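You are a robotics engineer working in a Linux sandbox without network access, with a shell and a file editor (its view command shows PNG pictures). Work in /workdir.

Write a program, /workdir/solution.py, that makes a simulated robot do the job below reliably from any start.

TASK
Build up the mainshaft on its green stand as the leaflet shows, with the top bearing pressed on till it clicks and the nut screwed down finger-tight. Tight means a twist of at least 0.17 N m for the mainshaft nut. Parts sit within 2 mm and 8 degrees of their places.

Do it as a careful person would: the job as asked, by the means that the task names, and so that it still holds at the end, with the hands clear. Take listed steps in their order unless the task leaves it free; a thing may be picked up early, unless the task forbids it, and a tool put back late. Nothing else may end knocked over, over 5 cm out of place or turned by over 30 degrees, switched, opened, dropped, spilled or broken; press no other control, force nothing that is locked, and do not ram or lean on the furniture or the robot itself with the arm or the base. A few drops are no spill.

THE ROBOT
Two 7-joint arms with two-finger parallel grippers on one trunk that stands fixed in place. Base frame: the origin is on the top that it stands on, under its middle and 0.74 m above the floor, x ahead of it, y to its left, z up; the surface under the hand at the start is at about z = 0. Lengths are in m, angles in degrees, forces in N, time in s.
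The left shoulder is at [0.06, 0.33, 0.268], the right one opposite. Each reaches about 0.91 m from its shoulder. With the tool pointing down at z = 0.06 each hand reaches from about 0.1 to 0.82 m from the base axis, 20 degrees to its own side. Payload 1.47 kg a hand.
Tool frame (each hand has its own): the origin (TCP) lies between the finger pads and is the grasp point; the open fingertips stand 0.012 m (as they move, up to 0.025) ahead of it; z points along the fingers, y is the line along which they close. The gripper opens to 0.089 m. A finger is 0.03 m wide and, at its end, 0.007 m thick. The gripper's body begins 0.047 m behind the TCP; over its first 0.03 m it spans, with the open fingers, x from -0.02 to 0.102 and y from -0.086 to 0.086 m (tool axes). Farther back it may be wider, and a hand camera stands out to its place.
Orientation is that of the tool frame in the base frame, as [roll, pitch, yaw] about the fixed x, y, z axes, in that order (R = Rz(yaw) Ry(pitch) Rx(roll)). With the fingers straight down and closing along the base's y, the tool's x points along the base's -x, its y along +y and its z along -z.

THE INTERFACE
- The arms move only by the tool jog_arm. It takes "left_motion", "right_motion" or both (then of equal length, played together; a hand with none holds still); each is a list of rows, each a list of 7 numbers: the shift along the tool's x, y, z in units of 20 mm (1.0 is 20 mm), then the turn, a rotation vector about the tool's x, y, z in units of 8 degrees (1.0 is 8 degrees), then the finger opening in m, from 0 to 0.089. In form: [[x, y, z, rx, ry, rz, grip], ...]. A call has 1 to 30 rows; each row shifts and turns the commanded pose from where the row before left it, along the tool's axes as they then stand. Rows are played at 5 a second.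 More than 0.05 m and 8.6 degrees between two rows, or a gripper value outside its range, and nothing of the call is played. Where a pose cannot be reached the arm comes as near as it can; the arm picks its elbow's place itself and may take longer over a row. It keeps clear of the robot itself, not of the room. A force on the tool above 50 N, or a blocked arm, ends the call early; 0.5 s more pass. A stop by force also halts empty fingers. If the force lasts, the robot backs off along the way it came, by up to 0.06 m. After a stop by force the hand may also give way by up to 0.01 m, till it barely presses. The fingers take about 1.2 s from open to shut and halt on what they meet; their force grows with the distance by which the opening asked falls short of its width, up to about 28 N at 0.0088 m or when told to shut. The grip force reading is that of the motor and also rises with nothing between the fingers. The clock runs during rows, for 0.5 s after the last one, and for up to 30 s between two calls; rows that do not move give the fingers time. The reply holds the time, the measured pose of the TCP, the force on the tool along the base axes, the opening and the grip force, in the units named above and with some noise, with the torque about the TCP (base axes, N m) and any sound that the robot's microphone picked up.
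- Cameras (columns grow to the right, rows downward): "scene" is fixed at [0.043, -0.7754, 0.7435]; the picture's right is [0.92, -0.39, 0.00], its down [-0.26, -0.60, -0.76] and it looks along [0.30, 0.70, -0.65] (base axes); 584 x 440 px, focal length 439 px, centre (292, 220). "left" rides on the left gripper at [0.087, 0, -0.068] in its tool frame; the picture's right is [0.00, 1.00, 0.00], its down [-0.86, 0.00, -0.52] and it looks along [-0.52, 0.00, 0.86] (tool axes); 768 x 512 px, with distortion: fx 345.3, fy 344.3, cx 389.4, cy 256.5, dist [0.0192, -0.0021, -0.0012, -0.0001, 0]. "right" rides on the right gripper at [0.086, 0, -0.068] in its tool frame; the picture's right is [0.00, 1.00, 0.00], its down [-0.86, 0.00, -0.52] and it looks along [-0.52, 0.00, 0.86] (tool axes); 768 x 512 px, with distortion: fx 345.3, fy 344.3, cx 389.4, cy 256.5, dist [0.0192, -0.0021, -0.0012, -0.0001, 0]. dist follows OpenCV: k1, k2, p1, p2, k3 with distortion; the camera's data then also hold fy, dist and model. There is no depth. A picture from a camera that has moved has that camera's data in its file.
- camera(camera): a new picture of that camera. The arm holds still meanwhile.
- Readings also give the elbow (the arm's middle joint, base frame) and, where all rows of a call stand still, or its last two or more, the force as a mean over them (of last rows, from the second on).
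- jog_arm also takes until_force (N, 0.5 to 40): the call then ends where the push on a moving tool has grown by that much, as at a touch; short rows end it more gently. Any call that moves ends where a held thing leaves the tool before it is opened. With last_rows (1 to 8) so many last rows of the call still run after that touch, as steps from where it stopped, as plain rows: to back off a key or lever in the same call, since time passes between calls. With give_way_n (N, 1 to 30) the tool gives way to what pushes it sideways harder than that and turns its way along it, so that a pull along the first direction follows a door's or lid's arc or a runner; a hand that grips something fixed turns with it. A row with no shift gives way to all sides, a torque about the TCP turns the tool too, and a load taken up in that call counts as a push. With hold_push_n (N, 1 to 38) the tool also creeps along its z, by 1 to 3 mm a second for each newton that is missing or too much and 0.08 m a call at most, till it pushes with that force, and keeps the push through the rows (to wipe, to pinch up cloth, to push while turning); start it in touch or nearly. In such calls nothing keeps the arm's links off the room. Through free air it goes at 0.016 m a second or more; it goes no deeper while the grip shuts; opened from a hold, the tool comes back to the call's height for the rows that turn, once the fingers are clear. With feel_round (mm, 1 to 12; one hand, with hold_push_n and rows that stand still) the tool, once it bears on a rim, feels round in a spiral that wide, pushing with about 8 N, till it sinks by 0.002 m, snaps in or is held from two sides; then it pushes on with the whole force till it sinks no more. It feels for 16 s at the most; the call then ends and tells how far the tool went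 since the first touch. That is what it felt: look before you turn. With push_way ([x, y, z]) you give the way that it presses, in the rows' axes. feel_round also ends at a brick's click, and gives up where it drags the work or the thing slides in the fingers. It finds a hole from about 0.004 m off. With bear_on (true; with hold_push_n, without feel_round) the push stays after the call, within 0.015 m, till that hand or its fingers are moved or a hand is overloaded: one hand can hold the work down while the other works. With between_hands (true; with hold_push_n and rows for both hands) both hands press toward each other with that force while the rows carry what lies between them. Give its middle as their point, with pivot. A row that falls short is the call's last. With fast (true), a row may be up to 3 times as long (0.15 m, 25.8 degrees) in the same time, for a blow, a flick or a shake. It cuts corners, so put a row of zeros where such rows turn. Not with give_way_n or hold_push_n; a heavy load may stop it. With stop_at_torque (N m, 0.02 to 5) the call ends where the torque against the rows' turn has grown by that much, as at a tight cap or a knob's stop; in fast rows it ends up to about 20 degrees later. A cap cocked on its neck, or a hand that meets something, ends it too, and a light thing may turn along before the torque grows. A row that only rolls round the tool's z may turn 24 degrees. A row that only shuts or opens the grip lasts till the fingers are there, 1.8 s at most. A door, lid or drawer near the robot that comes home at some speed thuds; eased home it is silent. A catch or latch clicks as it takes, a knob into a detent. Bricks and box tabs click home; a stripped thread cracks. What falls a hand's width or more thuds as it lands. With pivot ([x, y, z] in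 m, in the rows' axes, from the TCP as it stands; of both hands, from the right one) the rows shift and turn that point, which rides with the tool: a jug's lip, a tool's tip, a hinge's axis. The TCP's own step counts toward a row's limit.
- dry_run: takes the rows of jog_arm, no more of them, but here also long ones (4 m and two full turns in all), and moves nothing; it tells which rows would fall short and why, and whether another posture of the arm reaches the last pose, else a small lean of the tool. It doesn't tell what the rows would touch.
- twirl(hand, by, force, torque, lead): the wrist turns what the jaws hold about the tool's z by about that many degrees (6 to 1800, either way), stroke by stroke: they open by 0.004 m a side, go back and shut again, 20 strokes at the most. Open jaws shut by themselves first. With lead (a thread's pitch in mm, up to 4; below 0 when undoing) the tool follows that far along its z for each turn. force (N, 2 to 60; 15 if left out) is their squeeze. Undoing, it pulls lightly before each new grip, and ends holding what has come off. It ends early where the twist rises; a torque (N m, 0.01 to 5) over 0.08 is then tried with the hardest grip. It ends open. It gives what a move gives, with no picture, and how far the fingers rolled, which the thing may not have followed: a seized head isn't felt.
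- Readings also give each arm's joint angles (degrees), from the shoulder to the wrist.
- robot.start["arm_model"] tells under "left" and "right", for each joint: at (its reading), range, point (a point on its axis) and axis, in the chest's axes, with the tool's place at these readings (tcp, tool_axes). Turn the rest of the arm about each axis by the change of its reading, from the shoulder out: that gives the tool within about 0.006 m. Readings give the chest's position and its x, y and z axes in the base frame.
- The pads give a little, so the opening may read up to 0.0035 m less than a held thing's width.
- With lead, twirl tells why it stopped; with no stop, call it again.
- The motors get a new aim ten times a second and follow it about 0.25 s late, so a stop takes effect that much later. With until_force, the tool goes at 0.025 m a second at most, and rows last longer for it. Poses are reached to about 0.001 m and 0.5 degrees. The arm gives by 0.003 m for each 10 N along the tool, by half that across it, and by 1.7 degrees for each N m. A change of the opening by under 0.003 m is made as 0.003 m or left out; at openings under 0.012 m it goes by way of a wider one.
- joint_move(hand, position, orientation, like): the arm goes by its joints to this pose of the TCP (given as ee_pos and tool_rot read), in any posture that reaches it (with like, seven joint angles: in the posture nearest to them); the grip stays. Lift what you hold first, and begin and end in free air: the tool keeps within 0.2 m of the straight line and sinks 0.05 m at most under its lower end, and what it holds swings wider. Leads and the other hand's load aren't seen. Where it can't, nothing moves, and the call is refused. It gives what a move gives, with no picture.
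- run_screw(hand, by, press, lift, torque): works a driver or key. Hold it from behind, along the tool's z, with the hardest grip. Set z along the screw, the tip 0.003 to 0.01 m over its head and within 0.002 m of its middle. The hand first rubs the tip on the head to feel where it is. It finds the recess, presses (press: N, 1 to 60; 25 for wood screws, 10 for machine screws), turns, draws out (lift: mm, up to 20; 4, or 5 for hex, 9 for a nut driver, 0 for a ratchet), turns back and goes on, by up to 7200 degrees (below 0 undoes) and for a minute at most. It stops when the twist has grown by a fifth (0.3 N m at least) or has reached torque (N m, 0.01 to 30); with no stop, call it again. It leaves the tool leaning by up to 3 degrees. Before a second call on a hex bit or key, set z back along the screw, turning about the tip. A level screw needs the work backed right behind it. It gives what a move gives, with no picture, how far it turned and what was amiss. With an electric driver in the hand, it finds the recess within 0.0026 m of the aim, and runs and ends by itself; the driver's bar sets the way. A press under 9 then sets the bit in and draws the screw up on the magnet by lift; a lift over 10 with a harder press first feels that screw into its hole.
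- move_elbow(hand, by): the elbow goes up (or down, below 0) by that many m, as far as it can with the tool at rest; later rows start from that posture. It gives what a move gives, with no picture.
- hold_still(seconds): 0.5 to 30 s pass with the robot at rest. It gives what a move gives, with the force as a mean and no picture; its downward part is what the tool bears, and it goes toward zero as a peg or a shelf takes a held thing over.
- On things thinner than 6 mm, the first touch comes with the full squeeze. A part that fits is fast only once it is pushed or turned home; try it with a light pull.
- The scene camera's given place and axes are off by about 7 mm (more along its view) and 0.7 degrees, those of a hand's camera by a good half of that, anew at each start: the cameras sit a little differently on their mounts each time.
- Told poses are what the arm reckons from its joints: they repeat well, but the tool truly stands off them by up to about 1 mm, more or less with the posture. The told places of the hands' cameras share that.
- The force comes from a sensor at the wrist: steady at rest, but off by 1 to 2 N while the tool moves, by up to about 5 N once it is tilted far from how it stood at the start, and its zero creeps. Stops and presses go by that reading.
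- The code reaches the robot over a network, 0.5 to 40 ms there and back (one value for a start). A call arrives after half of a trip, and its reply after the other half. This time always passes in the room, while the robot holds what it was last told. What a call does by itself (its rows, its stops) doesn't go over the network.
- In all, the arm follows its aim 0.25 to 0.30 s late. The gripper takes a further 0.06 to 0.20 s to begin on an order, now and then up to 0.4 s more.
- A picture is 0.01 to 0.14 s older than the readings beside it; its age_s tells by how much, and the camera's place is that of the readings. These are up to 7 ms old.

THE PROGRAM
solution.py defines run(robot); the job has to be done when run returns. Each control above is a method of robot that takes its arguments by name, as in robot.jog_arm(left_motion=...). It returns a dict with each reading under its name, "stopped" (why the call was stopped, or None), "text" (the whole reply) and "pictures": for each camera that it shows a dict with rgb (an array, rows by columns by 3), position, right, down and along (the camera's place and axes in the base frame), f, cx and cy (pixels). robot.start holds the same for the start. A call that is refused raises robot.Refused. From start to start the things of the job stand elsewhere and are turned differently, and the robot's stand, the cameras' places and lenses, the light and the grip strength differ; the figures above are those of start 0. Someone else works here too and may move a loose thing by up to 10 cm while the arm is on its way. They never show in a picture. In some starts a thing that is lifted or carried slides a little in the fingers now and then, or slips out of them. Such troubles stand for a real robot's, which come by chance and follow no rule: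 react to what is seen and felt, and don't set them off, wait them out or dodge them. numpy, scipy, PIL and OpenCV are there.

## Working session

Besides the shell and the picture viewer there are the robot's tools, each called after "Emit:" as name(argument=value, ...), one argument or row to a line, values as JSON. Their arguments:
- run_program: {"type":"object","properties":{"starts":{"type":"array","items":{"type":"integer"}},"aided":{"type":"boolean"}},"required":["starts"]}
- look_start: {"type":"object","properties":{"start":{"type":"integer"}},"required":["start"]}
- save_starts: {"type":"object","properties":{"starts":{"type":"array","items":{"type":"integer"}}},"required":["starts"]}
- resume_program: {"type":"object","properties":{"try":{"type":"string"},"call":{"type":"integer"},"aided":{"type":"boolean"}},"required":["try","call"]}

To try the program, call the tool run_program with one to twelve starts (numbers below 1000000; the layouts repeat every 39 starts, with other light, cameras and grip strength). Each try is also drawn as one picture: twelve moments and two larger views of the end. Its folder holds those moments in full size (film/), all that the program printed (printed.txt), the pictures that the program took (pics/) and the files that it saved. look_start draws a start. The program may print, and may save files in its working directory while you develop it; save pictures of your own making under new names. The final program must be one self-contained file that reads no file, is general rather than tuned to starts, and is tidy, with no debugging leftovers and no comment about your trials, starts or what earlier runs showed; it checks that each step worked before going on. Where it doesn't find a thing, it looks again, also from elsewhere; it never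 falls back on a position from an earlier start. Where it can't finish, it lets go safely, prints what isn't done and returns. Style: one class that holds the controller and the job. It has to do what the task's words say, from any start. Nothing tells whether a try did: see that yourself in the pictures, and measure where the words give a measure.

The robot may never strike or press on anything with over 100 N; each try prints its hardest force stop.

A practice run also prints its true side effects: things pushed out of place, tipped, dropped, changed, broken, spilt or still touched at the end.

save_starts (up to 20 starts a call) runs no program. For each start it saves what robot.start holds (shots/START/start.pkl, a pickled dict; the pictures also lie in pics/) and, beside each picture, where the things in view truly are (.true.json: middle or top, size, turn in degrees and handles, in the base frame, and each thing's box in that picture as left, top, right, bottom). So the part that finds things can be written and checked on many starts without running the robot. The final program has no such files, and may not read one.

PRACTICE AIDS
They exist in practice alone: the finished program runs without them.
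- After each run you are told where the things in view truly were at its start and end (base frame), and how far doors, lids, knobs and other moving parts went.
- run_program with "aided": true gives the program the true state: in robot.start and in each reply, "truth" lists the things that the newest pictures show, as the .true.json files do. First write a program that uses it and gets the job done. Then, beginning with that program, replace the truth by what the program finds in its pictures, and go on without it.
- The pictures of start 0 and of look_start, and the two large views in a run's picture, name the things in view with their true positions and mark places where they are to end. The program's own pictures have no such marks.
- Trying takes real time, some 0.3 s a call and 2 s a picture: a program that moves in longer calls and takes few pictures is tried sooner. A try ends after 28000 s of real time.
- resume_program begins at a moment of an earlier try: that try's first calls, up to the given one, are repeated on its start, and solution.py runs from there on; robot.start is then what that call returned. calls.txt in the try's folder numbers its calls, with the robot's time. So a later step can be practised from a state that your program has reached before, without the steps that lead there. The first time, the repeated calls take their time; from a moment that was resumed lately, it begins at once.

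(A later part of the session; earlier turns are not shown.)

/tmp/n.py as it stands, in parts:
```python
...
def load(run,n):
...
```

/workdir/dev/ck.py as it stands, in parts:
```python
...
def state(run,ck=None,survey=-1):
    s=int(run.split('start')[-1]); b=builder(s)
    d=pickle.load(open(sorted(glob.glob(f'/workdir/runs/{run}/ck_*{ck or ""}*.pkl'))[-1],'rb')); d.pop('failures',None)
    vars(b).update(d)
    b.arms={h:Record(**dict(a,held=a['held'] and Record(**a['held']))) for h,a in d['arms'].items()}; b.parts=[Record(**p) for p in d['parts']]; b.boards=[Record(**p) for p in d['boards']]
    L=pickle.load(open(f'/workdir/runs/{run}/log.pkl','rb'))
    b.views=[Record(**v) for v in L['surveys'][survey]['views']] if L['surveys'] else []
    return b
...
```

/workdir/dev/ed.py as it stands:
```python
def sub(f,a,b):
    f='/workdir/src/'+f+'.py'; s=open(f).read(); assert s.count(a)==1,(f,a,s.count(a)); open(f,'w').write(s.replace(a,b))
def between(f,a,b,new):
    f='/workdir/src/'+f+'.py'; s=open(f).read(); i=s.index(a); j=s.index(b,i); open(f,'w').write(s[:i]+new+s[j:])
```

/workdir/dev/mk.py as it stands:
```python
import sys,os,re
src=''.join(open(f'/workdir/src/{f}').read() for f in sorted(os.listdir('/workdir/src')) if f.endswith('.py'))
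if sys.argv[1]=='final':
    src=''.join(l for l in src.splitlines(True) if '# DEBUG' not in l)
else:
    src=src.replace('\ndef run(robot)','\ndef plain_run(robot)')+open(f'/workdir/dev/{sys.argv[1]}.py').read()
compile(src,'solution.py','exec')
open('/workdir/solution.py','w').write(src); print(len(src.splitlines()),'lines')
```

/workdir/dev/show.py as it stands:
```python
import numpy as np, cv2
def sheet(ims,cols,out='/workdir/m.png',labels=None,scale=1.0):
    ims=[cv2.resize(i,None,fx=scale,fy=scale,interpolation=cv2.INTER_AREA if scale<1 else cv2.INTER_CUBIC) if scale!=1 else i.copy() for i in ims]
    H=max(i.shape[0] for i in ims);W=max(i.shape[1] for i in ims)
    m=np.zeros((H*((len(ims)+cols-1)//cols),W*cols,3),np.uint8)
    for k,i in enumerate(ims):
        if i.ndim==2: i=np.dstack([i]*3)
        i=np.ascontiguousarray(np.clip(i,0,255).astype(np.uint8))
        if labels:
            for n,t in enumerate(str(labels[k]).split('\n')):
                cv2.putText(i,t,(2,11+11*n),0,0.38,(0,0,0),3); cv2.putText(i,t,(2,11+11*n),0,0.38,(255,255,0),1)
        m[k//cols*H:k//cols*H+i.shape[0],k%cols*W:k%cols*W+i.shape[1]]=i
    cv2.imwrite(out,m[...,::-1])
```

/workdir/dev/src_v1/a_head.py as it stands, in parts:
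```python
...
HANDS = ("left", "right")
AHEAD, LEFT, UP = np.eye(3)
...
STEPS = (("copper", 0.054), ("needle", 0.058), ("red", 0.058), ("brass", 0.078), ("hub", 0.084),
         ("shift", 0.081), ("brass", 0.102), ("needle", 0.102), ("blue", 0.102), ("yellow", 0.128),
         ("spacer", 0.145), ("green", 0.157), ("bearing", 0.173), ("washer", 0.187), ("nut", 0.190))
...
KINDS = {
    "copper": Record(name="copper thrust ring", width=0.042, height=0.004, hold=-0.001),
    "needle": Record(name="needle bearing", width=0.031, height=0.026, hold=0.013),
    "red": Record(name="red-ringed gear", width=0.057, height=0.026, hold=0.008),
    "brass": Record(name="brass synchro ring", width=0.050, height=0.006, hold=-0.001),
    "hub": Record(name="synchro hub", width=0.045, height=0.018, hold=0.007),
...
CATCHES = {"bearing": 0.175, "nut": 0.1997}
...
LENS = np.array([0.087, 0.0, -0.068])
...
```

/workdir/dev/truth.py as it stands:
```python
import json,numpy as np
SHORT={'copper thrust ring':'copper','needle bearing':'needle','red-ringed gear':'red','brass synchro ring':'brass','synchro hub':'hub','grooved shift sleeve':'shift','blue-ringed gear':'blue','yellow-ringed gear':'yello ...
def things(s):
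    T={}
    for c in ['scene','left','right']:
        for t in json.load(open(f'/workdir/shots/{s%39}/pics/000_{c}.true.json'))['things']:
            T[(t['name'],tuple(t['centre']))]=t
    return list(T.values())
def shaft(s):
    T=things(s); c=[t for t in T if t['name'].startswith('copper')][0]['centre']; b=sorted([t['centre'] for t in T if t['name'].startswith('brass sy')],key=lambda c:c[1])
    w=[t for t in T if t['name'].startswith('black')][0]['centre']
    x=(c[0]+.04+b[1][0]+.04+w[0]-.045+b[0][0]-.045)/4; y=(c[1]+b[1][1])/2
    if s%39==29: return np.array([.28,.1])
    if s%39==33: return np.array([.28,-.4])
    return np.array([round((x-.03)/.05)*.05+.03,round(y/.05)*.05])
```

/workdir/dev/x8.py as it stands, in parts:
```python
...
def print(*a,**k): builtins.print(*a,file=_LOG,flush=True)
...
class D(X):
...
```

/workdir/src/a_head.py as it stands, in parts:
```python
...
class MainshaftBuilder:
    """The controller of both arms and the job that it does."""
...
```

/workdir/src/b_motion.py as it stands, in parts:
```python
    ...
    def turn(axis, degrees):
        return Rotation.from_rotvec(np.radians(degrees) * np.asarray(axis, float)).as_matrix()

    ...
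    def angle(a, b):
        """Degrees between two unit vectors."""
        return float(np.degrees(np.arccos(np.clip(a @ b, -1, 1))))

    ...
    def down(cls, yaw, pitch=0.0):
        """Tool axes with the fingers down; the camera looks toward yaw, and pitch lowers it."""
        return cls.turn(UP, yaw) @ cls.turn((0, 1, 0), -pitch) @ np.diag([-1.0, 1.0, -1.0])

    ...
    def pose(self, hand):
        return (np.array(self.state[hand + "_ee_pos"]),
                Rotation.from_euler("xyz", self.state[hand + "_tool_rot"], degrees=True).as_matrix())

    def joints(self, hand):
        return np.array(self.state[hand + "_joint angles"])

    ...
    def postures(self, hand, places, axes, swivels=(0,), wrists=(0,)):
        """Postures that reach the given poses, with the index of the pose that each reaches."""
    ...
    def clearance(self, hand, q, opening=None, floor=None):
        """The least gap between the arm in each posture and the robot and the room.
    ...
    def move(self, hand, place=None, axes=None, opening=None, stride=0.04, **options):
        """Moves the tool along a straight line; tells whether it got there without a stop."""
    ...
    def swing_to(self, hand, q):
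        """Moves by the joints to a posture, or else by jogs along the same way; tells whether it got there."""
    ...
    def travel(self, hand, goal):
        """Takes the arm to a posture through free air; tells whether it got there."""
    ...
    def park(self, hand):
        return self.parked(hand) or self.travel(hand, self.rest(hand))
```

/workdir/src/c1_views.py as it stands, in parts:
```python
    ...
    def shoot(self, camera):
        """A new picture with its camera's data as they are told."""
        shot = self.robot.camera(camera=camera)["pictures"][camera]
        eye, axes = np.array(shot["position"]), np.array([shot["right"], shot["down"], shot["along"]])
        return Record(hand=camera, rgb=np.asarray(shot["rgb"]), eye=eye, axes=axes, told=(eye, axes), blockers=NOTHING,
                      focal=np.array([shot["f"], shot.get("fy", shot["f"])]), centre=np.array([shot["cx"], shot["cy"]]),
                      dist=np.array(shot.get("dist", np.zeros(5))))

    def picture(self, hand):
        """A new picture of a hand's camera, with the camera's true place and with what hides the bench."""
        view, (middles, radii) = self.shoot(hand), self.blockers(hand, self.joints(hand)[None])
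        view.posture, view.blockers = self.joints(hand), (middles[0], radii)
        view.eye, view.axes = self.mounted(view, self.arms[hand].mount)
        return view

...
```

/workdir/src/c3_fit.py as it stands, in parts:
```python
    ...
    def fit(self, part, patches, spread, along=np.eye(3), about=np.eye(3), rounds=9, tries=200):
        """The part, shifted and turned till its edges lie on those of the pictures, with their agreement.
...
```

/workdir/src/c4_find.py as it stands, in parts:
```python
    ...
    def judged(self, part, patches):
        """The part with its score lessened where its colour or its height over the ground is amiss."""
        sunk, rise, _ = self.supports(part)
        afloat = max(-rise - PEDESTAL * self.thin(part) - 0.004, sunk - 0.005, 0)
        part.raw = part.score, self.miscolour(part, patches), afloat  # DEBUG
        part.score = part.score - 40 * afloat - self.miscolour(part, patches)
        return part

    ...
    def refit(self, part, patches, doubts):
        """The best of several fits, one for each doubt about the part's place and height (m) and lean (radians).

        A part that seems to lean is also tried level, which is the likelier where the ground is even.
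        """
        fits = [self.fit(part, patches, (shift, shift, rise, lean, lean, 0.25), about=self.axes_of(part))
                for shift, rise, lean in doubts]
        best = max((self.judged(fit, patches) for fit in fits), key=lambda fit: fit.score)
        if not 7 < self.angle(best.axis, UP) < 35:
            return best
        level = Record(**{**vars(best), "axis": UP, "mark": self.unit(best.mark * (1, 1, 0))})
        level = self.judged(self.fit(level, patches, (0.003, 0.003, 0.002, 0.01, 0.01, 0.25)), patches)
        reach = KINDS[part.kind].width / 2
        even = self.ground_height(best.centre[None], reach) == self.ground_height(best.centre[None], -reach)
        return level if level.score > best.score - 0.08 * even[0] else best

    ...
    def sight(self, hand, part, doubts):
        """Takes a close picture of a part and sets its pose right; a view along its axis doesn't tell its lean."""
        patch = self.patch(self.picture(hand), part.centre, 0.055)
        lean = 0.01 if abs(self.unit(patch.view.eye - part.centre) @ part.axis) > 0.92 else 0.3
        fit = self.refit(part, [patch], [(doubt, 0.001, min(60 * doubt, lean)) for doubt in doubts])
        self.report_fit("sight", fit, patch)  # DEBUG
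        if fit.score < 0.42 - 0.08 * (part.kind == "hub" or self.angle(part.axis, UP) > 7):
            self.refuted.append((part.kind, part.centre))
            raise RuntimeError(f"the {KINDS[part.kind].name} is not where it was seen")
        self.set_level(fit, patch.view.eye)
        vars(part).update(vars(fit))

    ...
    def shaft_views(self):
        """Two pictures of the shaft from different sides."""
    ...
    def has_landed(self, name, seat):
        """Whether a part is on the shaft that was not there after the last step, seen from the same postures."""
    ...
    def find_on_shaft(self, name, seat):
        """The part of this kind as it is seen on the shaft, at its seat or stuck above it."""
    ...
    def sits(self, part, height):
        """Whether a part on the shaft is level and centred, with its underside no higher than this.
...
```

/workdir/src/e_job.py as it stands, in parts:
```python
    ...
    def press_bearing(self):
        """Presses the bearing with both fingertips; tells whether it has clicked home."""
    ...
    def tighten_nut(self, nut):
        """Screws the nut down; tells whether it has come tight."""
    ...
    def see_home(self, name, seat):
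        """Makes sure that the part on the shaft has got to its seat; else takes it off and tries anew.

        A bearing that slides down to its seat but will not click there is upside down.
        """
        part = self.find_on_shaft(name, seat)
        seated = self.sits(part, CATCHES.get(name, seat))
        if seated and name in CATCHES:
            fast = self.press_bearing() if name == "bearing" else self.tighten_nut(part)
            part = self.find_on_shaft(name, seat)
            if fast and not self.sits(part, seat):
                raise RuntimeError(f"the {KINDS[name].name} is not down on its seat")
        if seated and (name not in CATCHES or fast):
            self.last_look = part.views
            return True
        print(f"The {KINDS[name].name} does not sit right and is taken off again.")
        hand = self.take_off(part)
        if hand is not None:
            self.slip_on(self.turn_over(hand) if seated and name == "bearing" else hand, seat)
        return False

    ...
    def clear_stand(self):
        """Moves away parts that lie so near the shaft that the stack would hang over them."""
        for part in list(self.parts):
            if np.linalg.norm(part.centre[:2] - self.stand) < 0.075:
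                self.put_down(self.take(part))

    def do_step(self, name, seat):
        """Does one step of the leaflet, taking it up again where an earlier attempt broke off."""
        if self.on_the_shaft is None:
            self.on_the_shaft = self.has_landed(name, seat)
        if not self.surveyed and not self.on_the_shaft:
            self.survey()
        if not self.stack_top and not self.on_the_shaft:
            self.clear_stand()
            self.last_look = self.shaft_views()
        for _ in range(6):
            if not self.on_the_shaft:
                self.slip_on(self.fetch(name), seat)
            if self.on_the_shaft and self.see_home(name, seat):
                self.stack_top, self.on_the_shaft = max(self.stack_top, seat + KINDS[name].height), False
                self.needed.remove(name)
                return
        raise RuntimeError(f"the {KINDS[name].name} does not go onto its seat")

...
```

```bash
cd /workdir; python - <<'EOF'
import sys; sys.path.insert(0,'dev')
from ed import *
between('e_job','''        seated = self.sits(part, CATCHES.get(name, seat))''','''        print(f"The {KINDS[name].name} does not sit right''','''        seated = home = self.sits(part, CATCHES.get(name, seat))
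        if seated and name in CATCHES:
            home = self.press_bearing() if name == "bearing" else self.tighten_nut(part)
            part = self.find_on_shaft(name, seat)
            if home and not self.sits(part, seat):
                raise RuntimeError(f"the {KINDS[name].name} is not down on its seat")
        if home:
            self.last_look = part.views
            return True
''')
sub('e_job','''            self.clear_stand()
            self.last_look = self.shaft_views()
''','''            self.last_look = self.shaft_views()
            self.clear_stand()
''')
sub('c4_find','''        best = max((self.judged(fit, patches) for fit in fits), key=lambda fit: fit.score)
''','''        best = max((self.judged(fit, patches) for fit in fits),
                   key=lambda fit: fit.score - 15 * abs(fit.centre[2] - part.centre[2]))
''')
sub('c4_find','[(doubt, 0.001, min(60 * doubt, lean)) for doubt in doubts]','[(doubt, doubt / 2.5, min(60 * doubt, lean)) for doubt in doubts]')
EOF
cat > /tmp/s.py <<'EOF'
import sys; sys.path.insert(0,'/tmp'); sys.path.insert(0,'/workdir/dev')
from n import *
def tryit(run,i,kind,c,tilt_from=None,doubts=(0.002, 0.004, 0.006, 0.009, 0.009)):
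    b=load(run,0); F=pickle.load(open(f'/workdir/runs/{run}/log.pkl','rb'))['fits']; v=Record(**F[i][2]); b.picture=lambda h:v
    out=[]; b.report_fit=lambda t,f,p: out.append(((f.centre*1000).round(1).tolist(),round(b.angle(f.axis,UP)),round(float(f.score),2)))
    for r in range(3):
        p=Record(**F[tilt_from][1]) if tilt_from else Record(kind=kind,axis=UP,mark=AHEAD,centre=np.array(c)/1000)
        if c: p.centre=np.array(c)/1000
        try: b.sight(v.hand,p,doubts)
        except RuntimeError as e: out.append('X')
    print(run,i,out)
for i in (78,81,83,80): tryit('052_start1131',i,'washer',(332,291,19))
for i in (28,29,30,33): tryit('052_start1141',i,'hub',None,28 if i<30 else 29)
for i in (82,83,86): tryit('051_start1106',i,'washer',(307,137,15),83)
tryit('051_start1101',42,'shift',(3,-196,22),43)
EOF
python /tmp/s.py
```

```text
052_start1131 78 [([331.7, 290.8, 19.6], 4, 0.8), ([330.4, 290.7, 17.8], 3, 0.81), ([330.1, 290.7, 17.2], 3, 0.82)]
052_start1131 81 [([331.7, 290.7, 19.2], 3, 0.82), ([331.8, 290.7, 19.3], 3, 0.81), ([331.9, 290.8, 19.8], 4, 0.82)]
052_start1131 83 [([331.9, 290.9, 19.8], 3, 0.83), ([331.7, 290.8, 19.4], 3, 0.83), ([331.6, 290.8, 19.1], 4, 0.83)]
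052_start1131 80 [([331.7, 290.6, 19.2], 2, 0.9), ([331.6, 290.7, 19.1], 3, 0.9), ([331.9, 290.7, 19.6], 3, 0.9)]
052_start1141 28 [([142.2, -196.9, 11.9], 22, 0.59), ([142.3, -196.9, 11.9], 22, 0.59), ([142.2, -196.9, 11.9], 23, 0.6)]
052_start1141 29 [([142.8, -198.4, 11.2], 1, 0.56), ([142.7, -198.4, 11.1], 1, 0.56), ([142.8, -198.5, 11.0], 1, 0.57)]
052_start1141 30 [([144.2, -199.2, 11.3], 0, 0.62), ([144.3, -199.1, 11.3], 1, 0.62), ([145.1, -199.0, 12.0], 0, 0.6)]
052_start1141 33 [([141.0, -199.0, 9.7], 1, 0.52), ([141.5, -197.1, 11.8], 3, 0.49), ([141.4, -194.5, 12.8], 7, 0.45)]
051_start1106 82 [([307.9, 134.3, 12.6], 1, 0.37), ([307.4, 135.9, 14.2], 15, 0.4), ([307.5, 136.3, 14.6], 15, 0.4)]
051_start1106 83 [([306.1, 135.8, 14.7], 20, 0.32), 'X', ([306.3, 136.2, 15.2], 19, 0.3), 'X', ([305.8, 135.1, 14.1], 19, 0.34)]
051_start1106 86 [([306.8, 136.5, 14.7], 15, 0.36), ([306.9, 136.5, 14.8], 14, 0.36), ([306.5, 136.1, 14.3], 15, 0.37)]
051_start1101 42 [([0.2, -194.7, 14.1], 0, 0.85), ([0.2, -194.7, 14.0], 0, 0.85), ([2.8, -194.0, 23.2], 1, 0.29), 'X']
```

```bash
cd /workdir; cat dev/x4.py dev/x8_tail.py > dev/x8.py; cat dev/x8.py - > dev/x9.py <<'EOF'

_fetch,_see=D.fetch,D.see_home
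def fetch(s,name):
    for h in HANDS: s.park(h)
    print('OFF',end=' '); s.has_landed(*STEPS[-len(s.needed)]); return _fetch(s,name)
def see(s,name,seat):
    print('ON',end=' '); s.has_landed(name,seat); return _see(s,name,seat)
D.fetch,D.see_home=fetch,see
EOF
python dev/mk.py x9
```

```text
1972 lines
```

Emit:
run_program(
  starts=[1131,1141,1157,1163],
  aided=true,
)

```text
start 1131: the program ran to its end; ended at 2642 s after 1741 calls; force stops 29, the hardest at 78 N; side effects: none; picture: runs/053_start1131/film.png
truly, at the start (base frame, m): copper thrust ring middle [0.252, -0.112, 0.019], turned -89.0 degrees; needle bearing middle [0.191, 0.269, 0.017], turned 4.0 degrees; red-ringed gear middle [0.428, 0.178, 0.022], turned -147.0 degrees; brass synchro ring middle [0.243, 0.124, 0.02], turned -59.0 degrees; synchro hub middle [0.078, -0.134, 0.009], turned -127.0 degrees; grooved shift sleeve middle [0.328, 0.121, 0.021], turned -37.0 degrees; brass synchro ring middle [0.339, -0.195, 0.02], turned -23.0 degrees; needle bearing middle [0.422, -0.198, 0.022], turned 7.0 degrees; blue-ringed gear middle [0.423, -0.311, 0.022], turned -160.0 degrees; yellow-ringed gear middle [0.386, 0.015, 0.009], turned 166.0 degrees; distance sleeve middle [0.221, 0.32, 0.015], turned 159.0 degrees; green-ringed gear middle [0.122, -0.041, 0.008], turned -113.0 degrees; black lock washer middle [0.332, 0.291, 0.019], turned 51.0 degrees; mainshaft bearing middle [0.182, -0.405, 0.007], turned -74.0 degrees; mainshaft nut middle [0.083, 0.23, 0.007], turned 60.0 degrees; mainshaft leaflet middle [0.619, -0.069, 0.133], turned -92.0 degrees
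truly, at the end (base frame, m): red-ringed gear middle [0.279, -0.001, 0.071], turned 165.0 degrees; brass synchro ring middle [0.281, 0.0, 0.105], turned -82.0 degrees; grooved shift sleeve middle [0.28, 0.0, 0.093], turned -78.0 degrees; brass synchro ring middle [0.28, 0.0, 0.081], turned 10.0 degrees; blue-ringed gear middle [0.281, 0.0, 0.115], turned -113.0 degrees; yellow-ringed gear middle [0.28, 0.0, 0.137], turned 149.0 degrees; black lock washer middle [0.355, -0.009, 0.002], turned 106.0 degrees; mainshaft bearing middle [0.28, 0.0, 0.18], turned -8.0 degrees; mainshaft nut middle [0.083, 0.23, 0.007], turned 60.0 degrees
needed ['washer', 'nut']

start 1141: the program ran to its end; ended at 2273 s after 1426 calls; force stops 0; side effects: none; picture: runs/053_start1141/film.png
truly, at the start (base frame, m): copper thrust ring middle [0.24, -0.07, 0.019], turned -90.0 degrees; needle bearing middle [0.452, 0.084, 0.013], turned 115.0 degrees; red-ringed gear middle [0.484, 0.321, 0.019], turned -121.0 degrees; brass synchro ring middle [0.255, 0.177, 0.02], turned -59.0 degrees; grooved shift sleeve middle [0.371, 0.244, 0.021], turned -102.0 degrees; brass synchro ring middle [0.325, -0.155, 0.02], turned -24.0 degrees; needle bearing middle [0.204, -0.317, 0.013], turned 0.0 degrees; blue-ringed gear middle [0.335, -0.046, 0.022], turned 130.0 degrees; yellow-ringed gear middle [0.196, 0.061, 0.009], turned 19.0 degrees; distance sleeve middle [0.177, 0.265, 0.006], turned 76.0 degrees; green-ringed gear middle [0.375, 0.038, 0.008], turned -39.0 degrees; black lock washer middle [0.346, 0.343, 0.019], turned 51.0 degrees; mainshaft bearing middle [0.068, -0.122, 0.007], turned 63.0 degrees; mainshaft nut middle [0.282, 0.304, 0.016],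 turned -34.0 degrees; left gear board middle [0.343, 0.258, 0.009], turned -92.0 degrees; mainshaft leaflet middle [0.606, 0.043, 0.133], turned -92.0 degrees
truly, at the end (base frame, m): red-ringed gear middle [0.281, 0.05, 0.071], turned 112.0 degrees; grooved shift sleeve middle [0.28, 0.051, 0.093], turned 42.0 degrees; brass synchro ring middle [0.281, 0.05, 0.105], turned 8.0 degrees; blue-ringed gear middle [0.28, 0.05, 0.115], turned 131.0 degrees; yellow-ringed gear middle [0.28, 0.05, 0.137], turned 88.0 degrees; distance sleeve middle [0.28, 0.05, 0.151], turned 31.0 degrees; green-ringed gear middle [0.28, 0.05, 0.165], turned -89.0 degrees; black lock washer middle [0.28, 0.049, 0.189], turned 70.0 degrees; mainshaft bearing middle [0.28, 0.05, 0.18], turned 115.0 degrees; mainshaft nut middle [0.28, 0.05, 0.197], turned -44.0 degrees; flange nut middle [0.29, 0.686, 0.082], turned -90.0 degrees; pump cover middle [0.29, 0.63, 0.069], turned -90.0 degrees; flange nut middle [0.29, 0.574, 0.082], turned -90.0 degrees; brass wear plate middle [0.29, 0.63, 0.055], turned -90.0 degrees; pump gear middle [0.26, 0.46, 0.036], turned -90.0 degrees; wooden gear block middle [0.26, 0.46, 0.013], turned -90.0 degrees
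needed []

start 1157: the program ran to its end; ended at 2454 s after 1529 calls; force stops 0; side effects: none; picture: runs/053_start1157/film.png
truly, at the start (base frame, m): copper thrust ring middle [0.211, -0.079, 0.019], turned -95.0 degrees; needle bearing middle [0.404, 0.13, 0.018], turned 56.0 degrees; red-ringed gear middle [0.388, 0.206, 0.022], turned 24.0 degrees; brass synchro ring middle [0.19, 0.17, 0.02], turned -57.0 degrees; synchro hub middle [0.397, -0.219, 0.018], turned 145.0 degrees; grooved shift sleeve middle [0.275, 0.17, 0.021], turned -35.0 degrees; brass synchro ring middle [0.289, -0.172, 0.02], turned -29.0 degrees; needle bearing middle [0.322, -0.311, 0.018], turned 136.0 degrees; blue-ringed gear middle [0.17, -0.193, 0.022], turned -39.0 degrees; yellow-ringed gear middle [0.119, 0.025, 0.009], turned -86.0 degrees; green-ringed gear middle [0.3, -0.066, 0.017], turned 57.0 degrees; black lock washer middle [0.275, 0.34, 0.019], turned 53.0 degrees; mainshaft bearing middle [0.113, -0.09, 0.007], turned 101.0 degrees; mainshaft nut middle [0.34, 0.03, 0.007], turned -176.0 degrees; mainshaft leaflet middle [0.573, 0.067, 0.133], turned -90.0 degrees
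truly, at the end (base frame, m): red-ringed gear middle [0.231, 0.05, 0.071], turned -6.0 degrees; brass synchro ring middle [0.23, 0.051, 0.105], turned -75.0 degrees; grooved shift sleeve middle [0.23, 0.051, 0.093], turned -122.0 degrees; blue-ringed gear middle [0.23, 0.051, 0.115], turned -21.0 degrees; yellow-ringed gear middle [0.23, 0.05, 0.137], turned -92.0 degrees; distance sleeve middle [0.23, 0.051, 0.151], turned -138.0 degrees; green-ringed gear middle [0.23, 0.05, 0.165], turned 94.0 degrees; black lock washer middle [0.231, 0.05, 0.189], turned 44.0 degrees; mainshaft bearing middle [0.23, 0.05, 0.18], turned 132.0 degrees; mainshaft nut middle [0.23, 0.05, 0.197], turned 26.0 degrees
needed []

start 1163: the program ran to its end; ended at 2024 s after 1260 calls; force stops 0; side effects: none; picture: runs/053_start1163/film.png
truly, at the start (base frame, m): copper thrust ring middle [0.248, -0.107, 0.019], turned -89.0 degrees; needle bearing middle [0.429, 0.285, 0.022], turned -124.0 degrees; red-ringed gear middle [0.34, 0.085, 0.022], turned 16.0 degrees; brass synchro ring middle [0.24, 0.12, 0.02], turned -57.0 degrees; synchro hub middle [0.436, -0.211, 0.018], turned -153.0 degrees; brass synchro ring middle [0.335, -0.191, 0.02], turned -23.0 degrees; needle bearing middle [0.161, -0.264, 0.013], turned 51.0 degrees; blue-ringed gear middle [0.366, 0.003, 0.013], turned 163.0 degrees; yellow-ringed gear middle [0.115, -0.011, 0.009], turned -60.0 degrees; distance sleeve middle [0.207, 0.298, 0.015], turned 99.0 degrees; green-ringed gear middle [0.128, -0.09, 0.008], turned 112.0 degrees; black lock washer middle [0.325, 0.29, 0.019], turned 53.0 degrees; mainshaft bearing middle [0.428, -0.079, 0.016], turned -152.0 degrees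; mainshaft nut middle [0.187, -0.004, 0.007], turned 149.0 degrees; mainshaft leaflet middle [0.594, 0.013, 0.133], turned -94.0 degrees; right gear board middle [0.335, -0.191, 0.009], turned -89.0 degrees
truly, at the end (base frame, m): red-ringed gear middle [0.279, 0.0, 0.071], turned 34.0 degrees; grooved shift sleeve middle [0.279, 0.001, 0.093], turned 170.0 degrees; brass synchro ring middle [0.28, 0.0, 0.105], turned 9.0 degrees; blue-ringed gear middle [0.28, 0.0, 0.115], turned 126.0 degrees; yellow-ringed gear middle [0.28, 0.0, 0.137], turned -91.0 degrees; distance sleeve middle [0.28, 0.0, 0.151], turned 54.0 degrees; green-ringed gear middle [0.28, 0.0, 0.165], turned 148.0 degrees; black lock washer middle [0.281, 0.0, 0.189], turned -96.0 degrees; mainshaft bearing middle [0.28, 0.0, 0.18], turned -52.0 degrees; mainshaft nut middle [0.28, 0.0, 0.197], turned -123.0 degrees; flange nut middle [0.29, 0.636, 0.082], turned -90.0 degrees; pump cover middle [0.29, 0.58, 0.069], turned -90.0 degrees; pump gear middle [0.26, 0.41, 0.036], turned -90.0 degrees; wooden gear block middle [0.26, 0.41, 0.013], turned -90.0 degrees
needed []
```

```bash
cd /workdir; cp dev/final_v1.py solution.py; grep -n -A70 "^== washer" runs/053_start1131/log.txt | head -120 | cut -c1-200; python - <<'EOF'
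import re,glob,collections
D=collections.defaultdict(list)
for f in glob.glob('/workdir/runs/053_*/log.txt'):
    for l in open(f):
        m=re.match(r'(ON|OFF)? ?change (\w+) ([\d.]+)',l)
        if m: D[m[2],m[1] or 'real'].append(float(m[3]))
for k in sorted(D): print(k,sorted(D[k]))
EOF
```

```text
381:== washer 1762.5
382-OFF
383-change washer 0.053 [0.055, 0.059]
384-plan left 210 0 0.018 0.06 [  8. -31.   0. 164.   0.  47.  38.]
385-  #78 sight washer [330.9 290.8  18.1] tilt 3 score 0.81
386-  #79 sight washer [330.3 290.8  17.9] tilt 1 score 0.81
387-  closed l 330.9 291.5 40.7  F [0.3, 0.0, 0.7] -0.02 w 0.0304 28.1 
388-DROPPED washer [  1.8   3.4 284.4]
389-Mishap: the lock washer slipped out of the fingers.
390:== washer 1801.3
391-change washer 0.041 [0.041, 0.08]
392-survey 22 views 1888.9 {'left': (True, array([  1.1,  -4.1,   5.7,  -7.9, -12.3,   6.1])), 'right': (True, array([-0.6, -0.3,  2. , -3.6,  3.9,  4.1]))} 2 boards
393-  nut 83 230 6 t0 0.87; washer 355 -9 2 t0 0.73
394-  study 10s
395-OFF
396-change washer 0.046 [0.057, 0.051]
397-plan left 180 0 0.018 2.36 [ 49.   6.  -0. 131.   0.  42.  49.]
398-  #80 sight washer [355.3  -8.4   2.1] tilt 2 score 0.81
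399-  STOP 1920.8 stopped in row 2 (left hand): the force on the tool passed its limit at 56 N (the readings are from after the stop); the commanded pose is now the measured one
400-plan right 180 0 0.018 2.63 [ 84.   5. -37. 134.   5.  42.  44.]
401-  #81 sight washer [355.7  -8.4   1.4] tilt 1 score 1.04
402-  STOP 1934.7 stopped in row 2 (right hand): the force on the tool passed its limit at 61 N (the readings are from after the stop); the commanded pose is now the measured one
403-plan right 180 0 0.018 2.69 [ 84.   5. -37. 134.   5.  42.  44.]
404-  #82 sight washer [355.4  -8.2   1.2] tilt 0 score 1.04
405-  STOP 1938.6 stopped in row 2 (right hand): the force on the tool passed its limit at 53 N (the readings are from after the stop); the commanded pose is now the measured one
406-plan left 180 0 0.018 2.2 [ 49.   6.  -0. 131.   0.  42.  49.]
407-  #83 sight washer [355.4  -8.3   2.3] tilt 2 score 0.79
408-  STOP 1953.2 stopped in row 2 (left hand): the force on the tool passed its limit at 54 N (the readings are from after the stop); the commanded pose is now the measured one
409-plan left 180 0 0.018 2.51 [ 49.   6.  -0. 131.   0.  42.  49.]
410-  #84 sight washer [355.2  -8.4   1.5] tilt 2 score 0.78
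411-  STOP 1957.3 stopped in row 2 (left hand): the force on the tool passed its limit at 68 N (the readings are from after the stop); the commanded pose is now the measured one
412-Mishap: the lock washer could not be picked up.
413:== washer 1958.1
414-survey 18 views 2018.0 {'left': (True, array([  1.1,  -4.1,   5.7,  -7.9, -12.3,   6.1])), 'right': (True, array([-0.6, -0.3,  2. , -3.6,  3.9,  4.1]))} 2 boards
415-  nut 83 229 6 t0 0.91; washer 356 -9 2 t0 0.79
416-  study 8s
417-OFF
418-change washer 0.042 [0.049, 0.051]
419-plan right 180 0 0.018 2.44 [ 47.   4.   0. 134.  -0.  42.  47.]
420-  #85 sight washer [355.4  -8.4   1.1] tilt 1 score 1.04
421-  STOP 2048.0 stopped in row 2 (right hand): the force on the tool passed its limit at 78 N (the readings are from after the stop); the commanded pose is now the measured one
422-plan right 180 0 0.018 2.59 [ 11.   5.  37. 134.  -5.  42.  51.]
423-  #86 sight washer [355.8  -8.4   1.5] tilt 0 score 1.04
424-  STOP 2051.8 stopped in row 2 (right hand): the force on the tool passed its limit at 70 N (the readings are from after the stop); the commanded pose is now the measured one
425-plan left 180 0 0.018 2.55 [ 49.   6.  -0. 131.   0.  42.  49.]
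426-  #87 sight washer [355.7  -8.7   2. ] tilt 2 score 0.78
427-  STOP 2065.0 stopped in row 2 (left hand): the force on the tool passed its limit at 55 N (the readings are from after the stop); the commanded pose is now the measured one
428-plan right 180 0 0.018 2.69 [ 11.   5.  37. 134.  -5.  42.  51.]
429-  #88 sight washer [355.6  -8.1   1.5] tilt 1 score 1.04
430-  STOP 2078.3 stopped in row 2 (right hand): the force on the tool passed its limit at 52 N (the readings are from after the stop); the commanded pose is now the measured one
431-plan left 180 0 0.018 2.55 [ 85.   8. -37. 131.   7.  43.  44.]
432-  #89 sight washer [355.5  -8.8   1.9] tilt 1 score 0.81
433-  STOP 2091.4 stopped in row 2 (left hand): the force on the tool passed its limit at 63 N (the readings are from after the stop); the commanded pose is now the measured one
434-Mishap: the lock washer could not be picked up.
435:== washer 2092.2
436-survey 20 views 2163.9 {'left': (True, array([  1.1,  -4.1,   5.7,  -7.9, -12.3,   6.1])), 'right': (True, array([-0.6, -0.3,  2. , -3.6,  3.9,  4.1]))} 2 boards
437-  nut 83 229 6 t0 0.91; washer 355 -9 2 t0 0.74
438-  study 9s
439-OFF
440-change washer 0.04 [0.11, 0.06]
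441-plan right 180 0 0.018 2.27 [ 47.   4.   0. 134.  -0.  42.  47.]
442-  #90 sight washer [355.8  -8.3   1.2] tilt 1 score 1.03
443-  STOP 2195.5 stopped in row 2 (right hand): the force on the tool passed its limit at 53 N (the readings are from after the stop); the commanded pose is now the measured one
444-plan left 180 0 0.018 2.8 [ 49.   6.  -0. 131.   0.  42.  49.]
445-  #91 sight washer [355.3  -8.7   2.3] tilt 2 score 0.78
446-  STOP 2209.6 stopped in row 2 (left hand): the force on the tool passed its limit at 57 N (the readings are from after the stop); the commanded pose is now the measured one
447-plan left 180 0 0.018 2.67 [ 85.   8. -37. 131.   7.  43.  44.]
448-  #92 sight washer [355.6  -8.3   2.7] tilt 3 score 0.80
449-  STOP 2214.4 stopped in row 2 (left hand): the force on the tool passed its limit at 64 N (the readings are from after the stop); the commanded pose is now the measured one
450-plan left 180 0 0.018 2.3 [ 49.   6.  -0. 131.   0.  42.  49.]
451-  #93 sight washer [355.   -8.3   1.4] tilt 2 score 0.79
452-  STOP 2218.4 stopped in row 2 (left hand): the force on the tool passed its limit at 55 N (the readings are from after the stop); the commanded pose is now the measured one
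453-plan left 180 0 0.018 2.94 [ 85.   8. -37. 131.   7.  43.  44.]
454-  #94 sight washer [355.4  -8.1   1.9] tilt 2 score 0.77
455-  STOP 2222.7 stopped in row 2 (left hand): the force on the tool passed its limit at 67 N (the readings are from after the stop); the commanded pose is now the measured one
456-Mishap: the lock washer could not be picked up.
457:== washer 2223.5
458-survey 17 views 2292.3 {'left': (True, array([  1.1,  -4.1,   5.7,  -7.9, -12.3,   6.1])), 'right': (True, array([-0.6, -0.3,  2. , -3.6,  3.9,  4.1]))} 2 boards
459-  nut 82 229 6 t0 0.81; washer 356 -8 2 t0 0.93
460-  study 8s
461-OFF
462-change washer 0.05 [0.087, 0.05]
463-plan right 180 0 0.018 2.54 [ 84.   5. -37. 134.   5.  42.  44.]
464-  #95 sight washer [355.3  -8.1   0.9] tilt 1 score 1.05
465-  STOP 2326.0 stopped in row 2 (right hand): the force on the tool passed its limit at 67 N (the readings are from after the stop); the commanded pose is now the measured one
466-plan left 180 0 0.018 2.35 [ 49.   6.  -0. 131.   0.  42.  49.]
467-  #96 sight washer [355.3  -8.5   2. ] tilt 2 score 0.78
468-  STOP 2339.9 stopped in row 2 (left hand): the force on the tool passed its limit at 57 N (the readings are from after the stop); the commanded pose is now the measured one
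469-plan right 180 0 0.018 2.66 [ 47.   4.   0. 134.  -0.  42.  47.]
470-  #97 sight washer [355.5  -8.4   1.3] tilt 1 score 1.02
471-  STOP 2354.6 stopped in row 2 (right hand): the force on the tool passed its limit at 56 N (the readings are from after the stop); the commanded pose is now the measured one
472-plan right 180 0 0.018 2.66 [ 11.   5.  37. 134.  -5.  42.  51.]
473-  #98 sight washer [355.5  -8.5   1.1] tilt 0 score 1.05
474-  STOP 2358.5 stopped in row 2 (right hand): the force on the tool passed its limit at 55 N (the readings are from after the stop); the commanded pose is now the measured one
475-plan left 180 0 0.018 2.47 [ 49.   6.  -0. 131.   0.  42.  49.]
476-  #99 sight washer [355.4  -8.3   2.3] tilt 2 score 0.81
477-  STOP 2370.3 stopped in row 2 (left hand): the force on the tool passed its limit at 73 N (the readings are from after the stop); the commanded pose is now the measured one
478-Mishap: the lock washer could not be picked up.
479:== washer 2371.0
480-survey 16 views 2423.3 {'left': (True, array([  1.1,  -4.1,   5.7,  -7.9, -12.3,   6.1])), 'right': (True, array([-0.6, -0.3,  2. , -3.6,  3.9,  4.1]))} 2 boards
481-  nut 82 229 6 t0 0.83; washer 356 -9 2 t0 0.84
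482-  study 9s
483-OFF
484-change washer 0.031 [0.031, 0.065]
485-plan right 165 0 0.007 3.13 [ 47.   4.   0. 134.  -0.  42.  62.]
486-  #100 sight washer [355.4  -8.2   1.1] tilt 1 score 1.05
487-  STOP 2456.2 stopped in row 2 (right hand): the force on the tool passed its limit at 55 N (the readings are from after the stop); the commanded pose is now the measured one
488-plan right 180 0 0.018 3.23 [ 84.   5. -37. 134.   5.  42.  44.]
489-  #101 sight washer [355.9  -8.5   1.9] tilt 1 score 1.04
490-  STOP 2460.6 stopped in row 2 (right hand): the force on the tool passed its limit at 74 N (the readings are from after the stop); the commanded pose is now the measured one
491-plan left 180 0 0.018 2.39 [ 49.   6.  -0. 131.   0.  42.  49.]
492-  #102 sight washer [355.2  -8.7   2. ] tilt 3 score 0.79
493-  STOP 2474.2 stopped in row 2 (left hand): the force on the tool passed its limit at 56 N (the readings are from after the stop); the commanded pose is now the measured one
494-plan right 180 0 0.018 2.73 [ 84.   5. -37. 134.   5.  42.  44.]
495-  #103 sight washer [355.8  -8.4   1.7] tilt 1 score 1.03
496-  STOP 2489.5 stopped in row 2 (right hand): the force on the tool passed its limit at 56 N (the readings are from after the stop); the commanded pose is now the measured one
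497-plan left 180 0 0.018 2.56 [ 85.   8. -37. 131.   7.  43.  44.]
498-  #104 sight washer [355.8  -8.5   2.4] tilt 3 score 0.78
499-  STOP 2504.9 stopped in row 2 (left hand): the force on the tool passed its limit at 69 N (the readings are from after the stop); the commanded pose is now the measured one
500-Mishap: the lock washer could not be picked up.
('bearing', 'real') [0.03, 0.034, 0.037, 0.038, 0.041, 0.041, 0.049, 0.36, 0.394, 0.397, 0.548]
('blue', 'real') [0.041, 0.054, 0.067, 0.08, 0.943, 0.983, 0.986, 1.007]
('brass', 'real') [0.039, 0.042, 0.042, 0.042, 0.047, 0.048, 0.053, 0.078, 0.331, 0.376, 0.38, 0.436, 0.721, 0.789, 0.835, 0.848]
('copper', 'real') [0.031, 0.041, 0.043, 0.043, 0.537, 0.542, 0.551, 0.564]
('green', 'real') [0.042, 0.045, 0.05, 0.055, 0.059, 0.069, 0.485, 0.503, 0.544, 0.62]
('hub', 'real') [0.047, 0.048, 0.049, 0.051, 0.054, 0.056, 0.663, 0.701, 0.704, 0.707]
('needle', 'real') [0.04, 0.041, 0.043, 0.044, 0.044, 0.052, 0.052, 0.054, 0.055, 0.08, 0.29, 0.311, 0.319, 0.35, 0.555, 0.625, 0.677, 0.691]
('nut', 'real') [0.022, 0.024, 0.029, 0.037, 0.051, 0.602, 0.718, 0.729]
('red', 'real') [0.035, 0.04, 0.041, 0.043, 0.047, 0.503, 0.533, 0.566, 0.695]
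('shift', 'real') [0.039, 0.048, 0.049, 0.059, 0.086, 0.108, 0.52, 0.577, 0.607, 0.676, 0.694, 0.726, 0.819, 0.859]
('spacer', 'real') [0.038, 0.04, 0.041, 0.042, 0.044, 0.045, 0.052, 0.556, 0.584, 0.645, 0.691]
('washer', 'real') [0.027, 0.031, 0.037, 0.037, 0.038, 0.04, 0.041, 0.041, 0.042, 0.046, 0.05, 0.053, 0.053, 0.061, 0.062, 0.912, 0.929, 0.96]
('yellow', 'real') [0.034, 0.042, 0.048, 0.051, 0.056, 0.799, 0.869, 0.907, 0.92]
```

```bash
cd /workdir; ls runs/053_start1131/ | grep -v "^ck_"; ls runs/053_start1131/film; grep -n -B3 -A2 "passed its limit" runs/053_start1131/calls.txt | head -30 | cut -c1-600; awk '$0 ~ / 19(19|20|21)\./' runs/053_start1131/calls.txt | cut -c1-500 | head
```

```text
calls.txt
film
film.png
log.pkl
log.txt
pics
printed.txt
solution.py
sv0.pkl
sv1.pkl
sv10.pkl
sv2.pkl
sv3.pkl
sv4.pkl
sv5.pkl
sv6.pkl
sv7.pkl
sv8.pkl
sv9.pkl
00_0s.png
01_46s.png
02_123s.png
03_244s.png
04_395s.png
05_645s.png
06_888s.png
07_1092s.png
08_1345s.png
09_1834s.png
10_2256s.png
11_2642s.png
1292 1919.6 s joint_move
1293 1919.6 s dry_run
1294 1919.7 s camera
1295 1920.8 s jog_arm
```

View /workdir/runs/053_start1131/film.png

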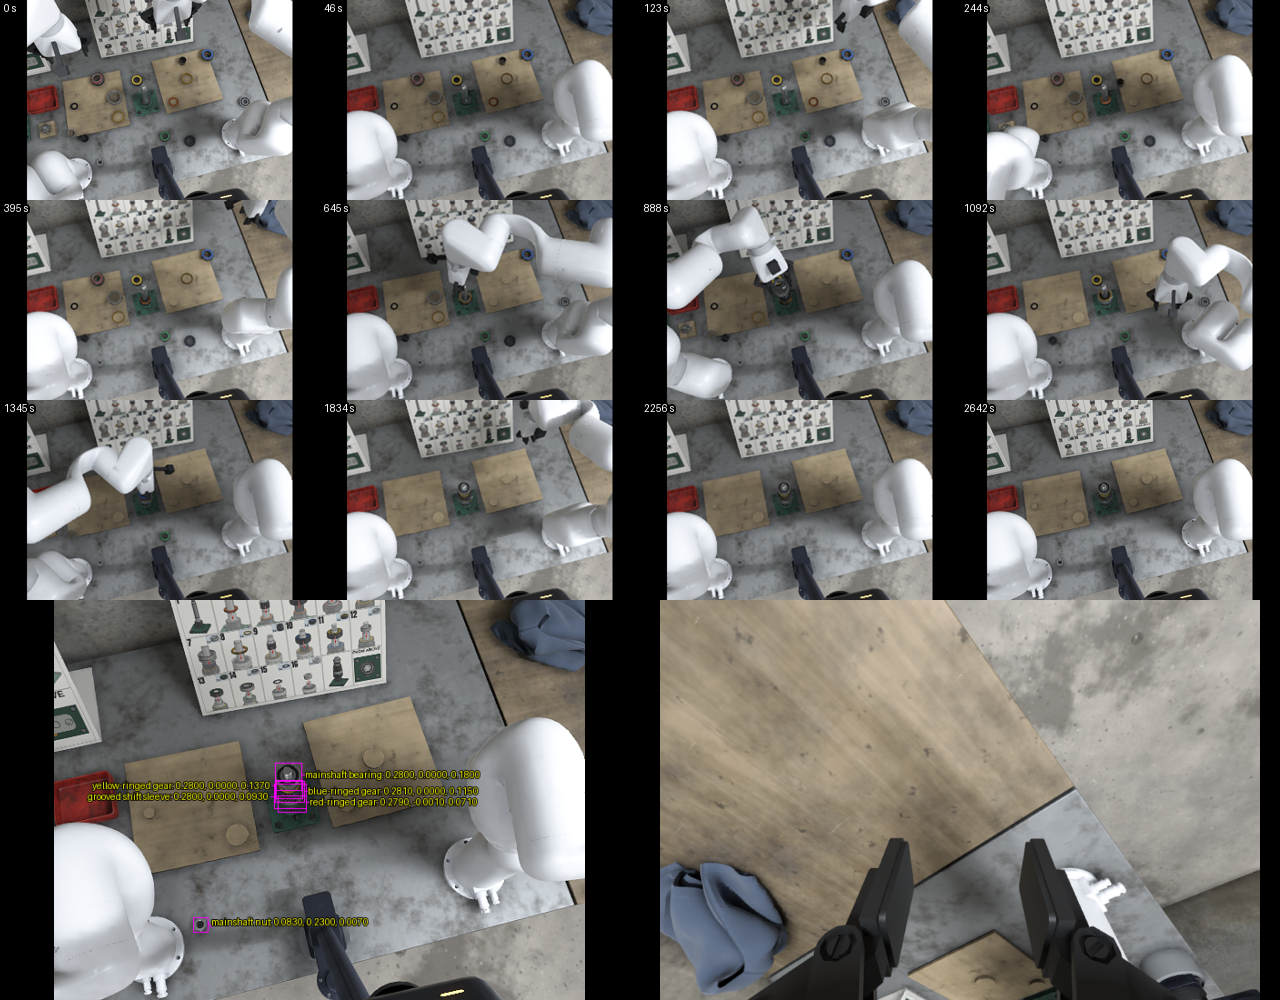

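```bash
cd /workdir; cat > dev/x10.py <<'EOF'


import pickle
def run(robot):
    s=MainshaftBuilder(robot); s.stand=np.array([0.28,0.0]); out=[]
    s.park('left')
    q,_=s.postures('right',np.array([0.355,-0.05,0.30]),s.down(180)); print(q); s.travel('right',q[0])
    look=np.c_[(0,0,-1),(1,0,0),(0,-1,0)].astype(float)
    ax=s.turn(AHEAD,-31)@np.c_[(0,0,1),(-1,0,0),(0,-1,0)].astype(float)
    for a in (ax,s.turn(AHEAD,-62)@np.c_[(0,0,1),(-1,0,0),(0,-1,0)].astype(float)):
        q,_=s.postures('left',np.array([0.355,0.27,0.44])-a@LENS,a,(0,-30,30,60,-60),(0,-90,90)); q=q[np.argsort(-s.clearance('left',q,floor=0.03))]; print(q.round(),s.clearance('left',q,floor=0.03))
        if len(q) and s.travel('left',q[0]): break
    for yaw in (180,135,90,0):
        q,_=s.postures('right',np.array([0.355,-0.05,0.30]),s.down(yaw)); s.swing_to('right',q[0])
        v=s.picture('left'); out.append((vars(v),s.joints('right'),s.pose('right')))
    pickle.dump(out,open('hand.pkl','wb'))
    s.park('left')
    q,_=s.postures('right',np.array([0.3555,-0.0085,0.26]),s.down(180)); s.travel('right',q[0])
    s.move('right',np.array([0.3555,-0.0085,0.12]),opening=0.049)
    s.move('right',np.array([0.3555,-0.0085,0.035]),stride=0.004,until_force=8)
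    print(s.state['text']); s.shoot('scene')
    s.move('right',np.array([0.3555,-0.0085,0.26]))
EOF
python dev/mk.py x10
```

```text
1899 lines
```

Emit:
run_program(
  starts=[1131],
  aided=true,
)

```text
start 1131: the program ran to its end; ended at 44 s after 26 calls; force stops 0; side effects: none; picture: runs/054_start1131/film.png
truly, at the start (base frame, m): copper thrust ring middle [0.252, -0.112, 0.019], turned -89.0 degrees; needle bearing middle [0.191, 0.269, 0.017], turned 4.0 degrees; red-ringed gear middle [0.428, 0.178, 0.022], turned -147.0 degrees; brass synchro ring middle [0.243, 0.124, 0.02], turned -59.0 degrees; synchro hub middle [0.078, -0.134, 0.009], turned -127.0 degrees; grooved shift sleeve middle [0.328, 0.121, 0.021], turned -37.0 degrees; brass synchro ring middle [0.339, -0.195, 0.02], turned -23.0 degrees; needle bearing middle [0.422, -0.198, 0.022], turned 7.0 degrees; blue-ringed gear middle [0.423, -0.311, 0.022], turned -160.0 degrees; yellow-ringed gear middle [0.386, 0.015, 0.009], turned 166.0 degrees; distance sleeve middle [0.221, 0.32, 0.015], turned 159.0 degrees; green-ringed gear middle [0.122, -0.041, 0.008], turned -113.0 degrees; black lock washer middle [0.332, 0.291, 0.019], turned 51.0 degrees; mainshaft bearing middle [0.182, -0.405, 0.007], turned -74.0 degrees; mainshaft nut middle [0.083, 0.23, 0.007], turned 60.0 degrees; mainshaft leaflet middle [0.619, -0.069, 0.133], turned -92.0 degrees
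truly, at the end (base frame, m): copper thrust ring middle [0.252, -0.112, 0.019], turned -89.0 degrees; needle bearing middle [0.191, 0.269, 0.017], turned 4.0 degrees; red-ringed gear middle [0.428, 0.178, 0.022], turned -147.0 degrees; brass synchro ring middle [0.243, 0.124, 0.02], turned -59.0 degrees; synchro hub middle [0.078, -0.134, 0.009], turned -127.0 degrees; grooved shift sleeve middle [0.328, 0.121, 0.021], turned -37.0 degrees; brass synchro ring middle [0.339, -0.195, 0.02], turned -23.0 degrees; needle bearing middle [0.422, -0.198, 0.022], turned 7.0 degrees; blue-ringed gear middle [0.423, -0.311, 0.022], turned -160.0 degrees; yellow-ringed gear middle [0.386, 0.015, 0.009], turned 166.0 degrees; distance sleeve middle [0.221, 0.32, 0.015], turned 159.0 degrees; green-ringed gear middle [0.122, -0.041, 0.008], turned -113.0 degrees; black lock washer middle [0.332, 0.291, 0.019], turned 51.0 degrees; mainshaft bearing middle [0.182, -0.405, 0.007], turned -74.0 degrees; mainshaft nut middle [0.083, 0.23, 0.007], turned 60.0 degrees; right gear board middle [0.339, -0.195, 0.009], turned -89.0 degrees
[[ 4.35231413e+01 -1.40446373e+01  0.00000000e+00  1.19750818e+02
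   4.60601597e-05  7.42918270e+01  4.35246093e+01]]
[[ -18.   -9.    0.  156.   95.  125. -140.]
 [ -18.   -9.    0.  156.   95.  125. -140.]
 [ -18.   -9.    0.  156.   95.  125. -140.]
 [  13.  -11.  -30.  156.   93.  120. -140.]
 [  13.  -11.  -30.  156.   93.  120. -140.]
 [  13.  -11.  -30.  156.   93.  120. -140.]
 [  45.  -19.  -60.  156.   88.  109. -140.]
 [  45.  -19.  -60.  156.   88.  109. -140.]
 [  45.  -19.  -60.  156.   88.  109. -140.]
 [ -48.  -11.   30.  156.   97.  130. -139.]
 [ -48.  -11.   30.  156.   97.  130. -139.]
 [ -48.  -11.   30.  156.   97.  130. -139.]
 [ -80.  -20.   60.  156.  103.  141. -137.]
 [ -80.  -20.   60.  156.  103.  141. -137.]] [0.09888783 0.09888783 0.09888783 0.09821976 0.09821976 0.09821976
 0.09254745 0.09254745 0.09254745 0.07164269 0.07164269 0.07164269
 0.03123934 0.03123934]
refused left [ -67.   -22.6   -4.9  139.9   22.    85.1 -100.6] [ -18.   -9.    0.  156.   95.  125. -140.]
jogged [ -27.4   -9.7    9.5  156.    95.5  126.4 -139.9] None
time: 42.5
left_ee_pos: [0.0009, 0.673, 0.2648]
left_tool_rot: [-180.0, -0.3, 10.0]
left_force: [0.1, -0.1, -0.2]
left_torque: [0.03, 0.02, 0.0]
left_gripper_width: 0.0888
left_grasp_force: 0.1
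left_joint angles: [-95.4, -25.1, -3.9, 135.0, -1.5, 70.1, -88.4]
left_elbow: [0.0641, 0.2531, 0.5558]
right_ee_pos: [0.3559, -0.0056, 0.0384]
right_tool_rot: [-179.5, -0.1, 0.2]
right_force: [-1.8, 1.0, 7.0]
right_torque: [0.19, 0.09, 0.05]
right_gripper_width: 0.0497
right_grasp_force: 1.3
right_joint angles: [45.6, 13.7, 1.9, 135.7, -0.3, 30.2, 47.5]
right_elbow: [0.143, -0.2429, 0.5399]
right joints allow a turn about the tool's z of: [170.0, -260.0]
chest position: [0.0002, 0.0, 0.2679]
chest axes: [[1.0, 0.0, 0.0001], [0.0, 1.0, 0.0], [-0.0001, 0.0, 1.0]]
```

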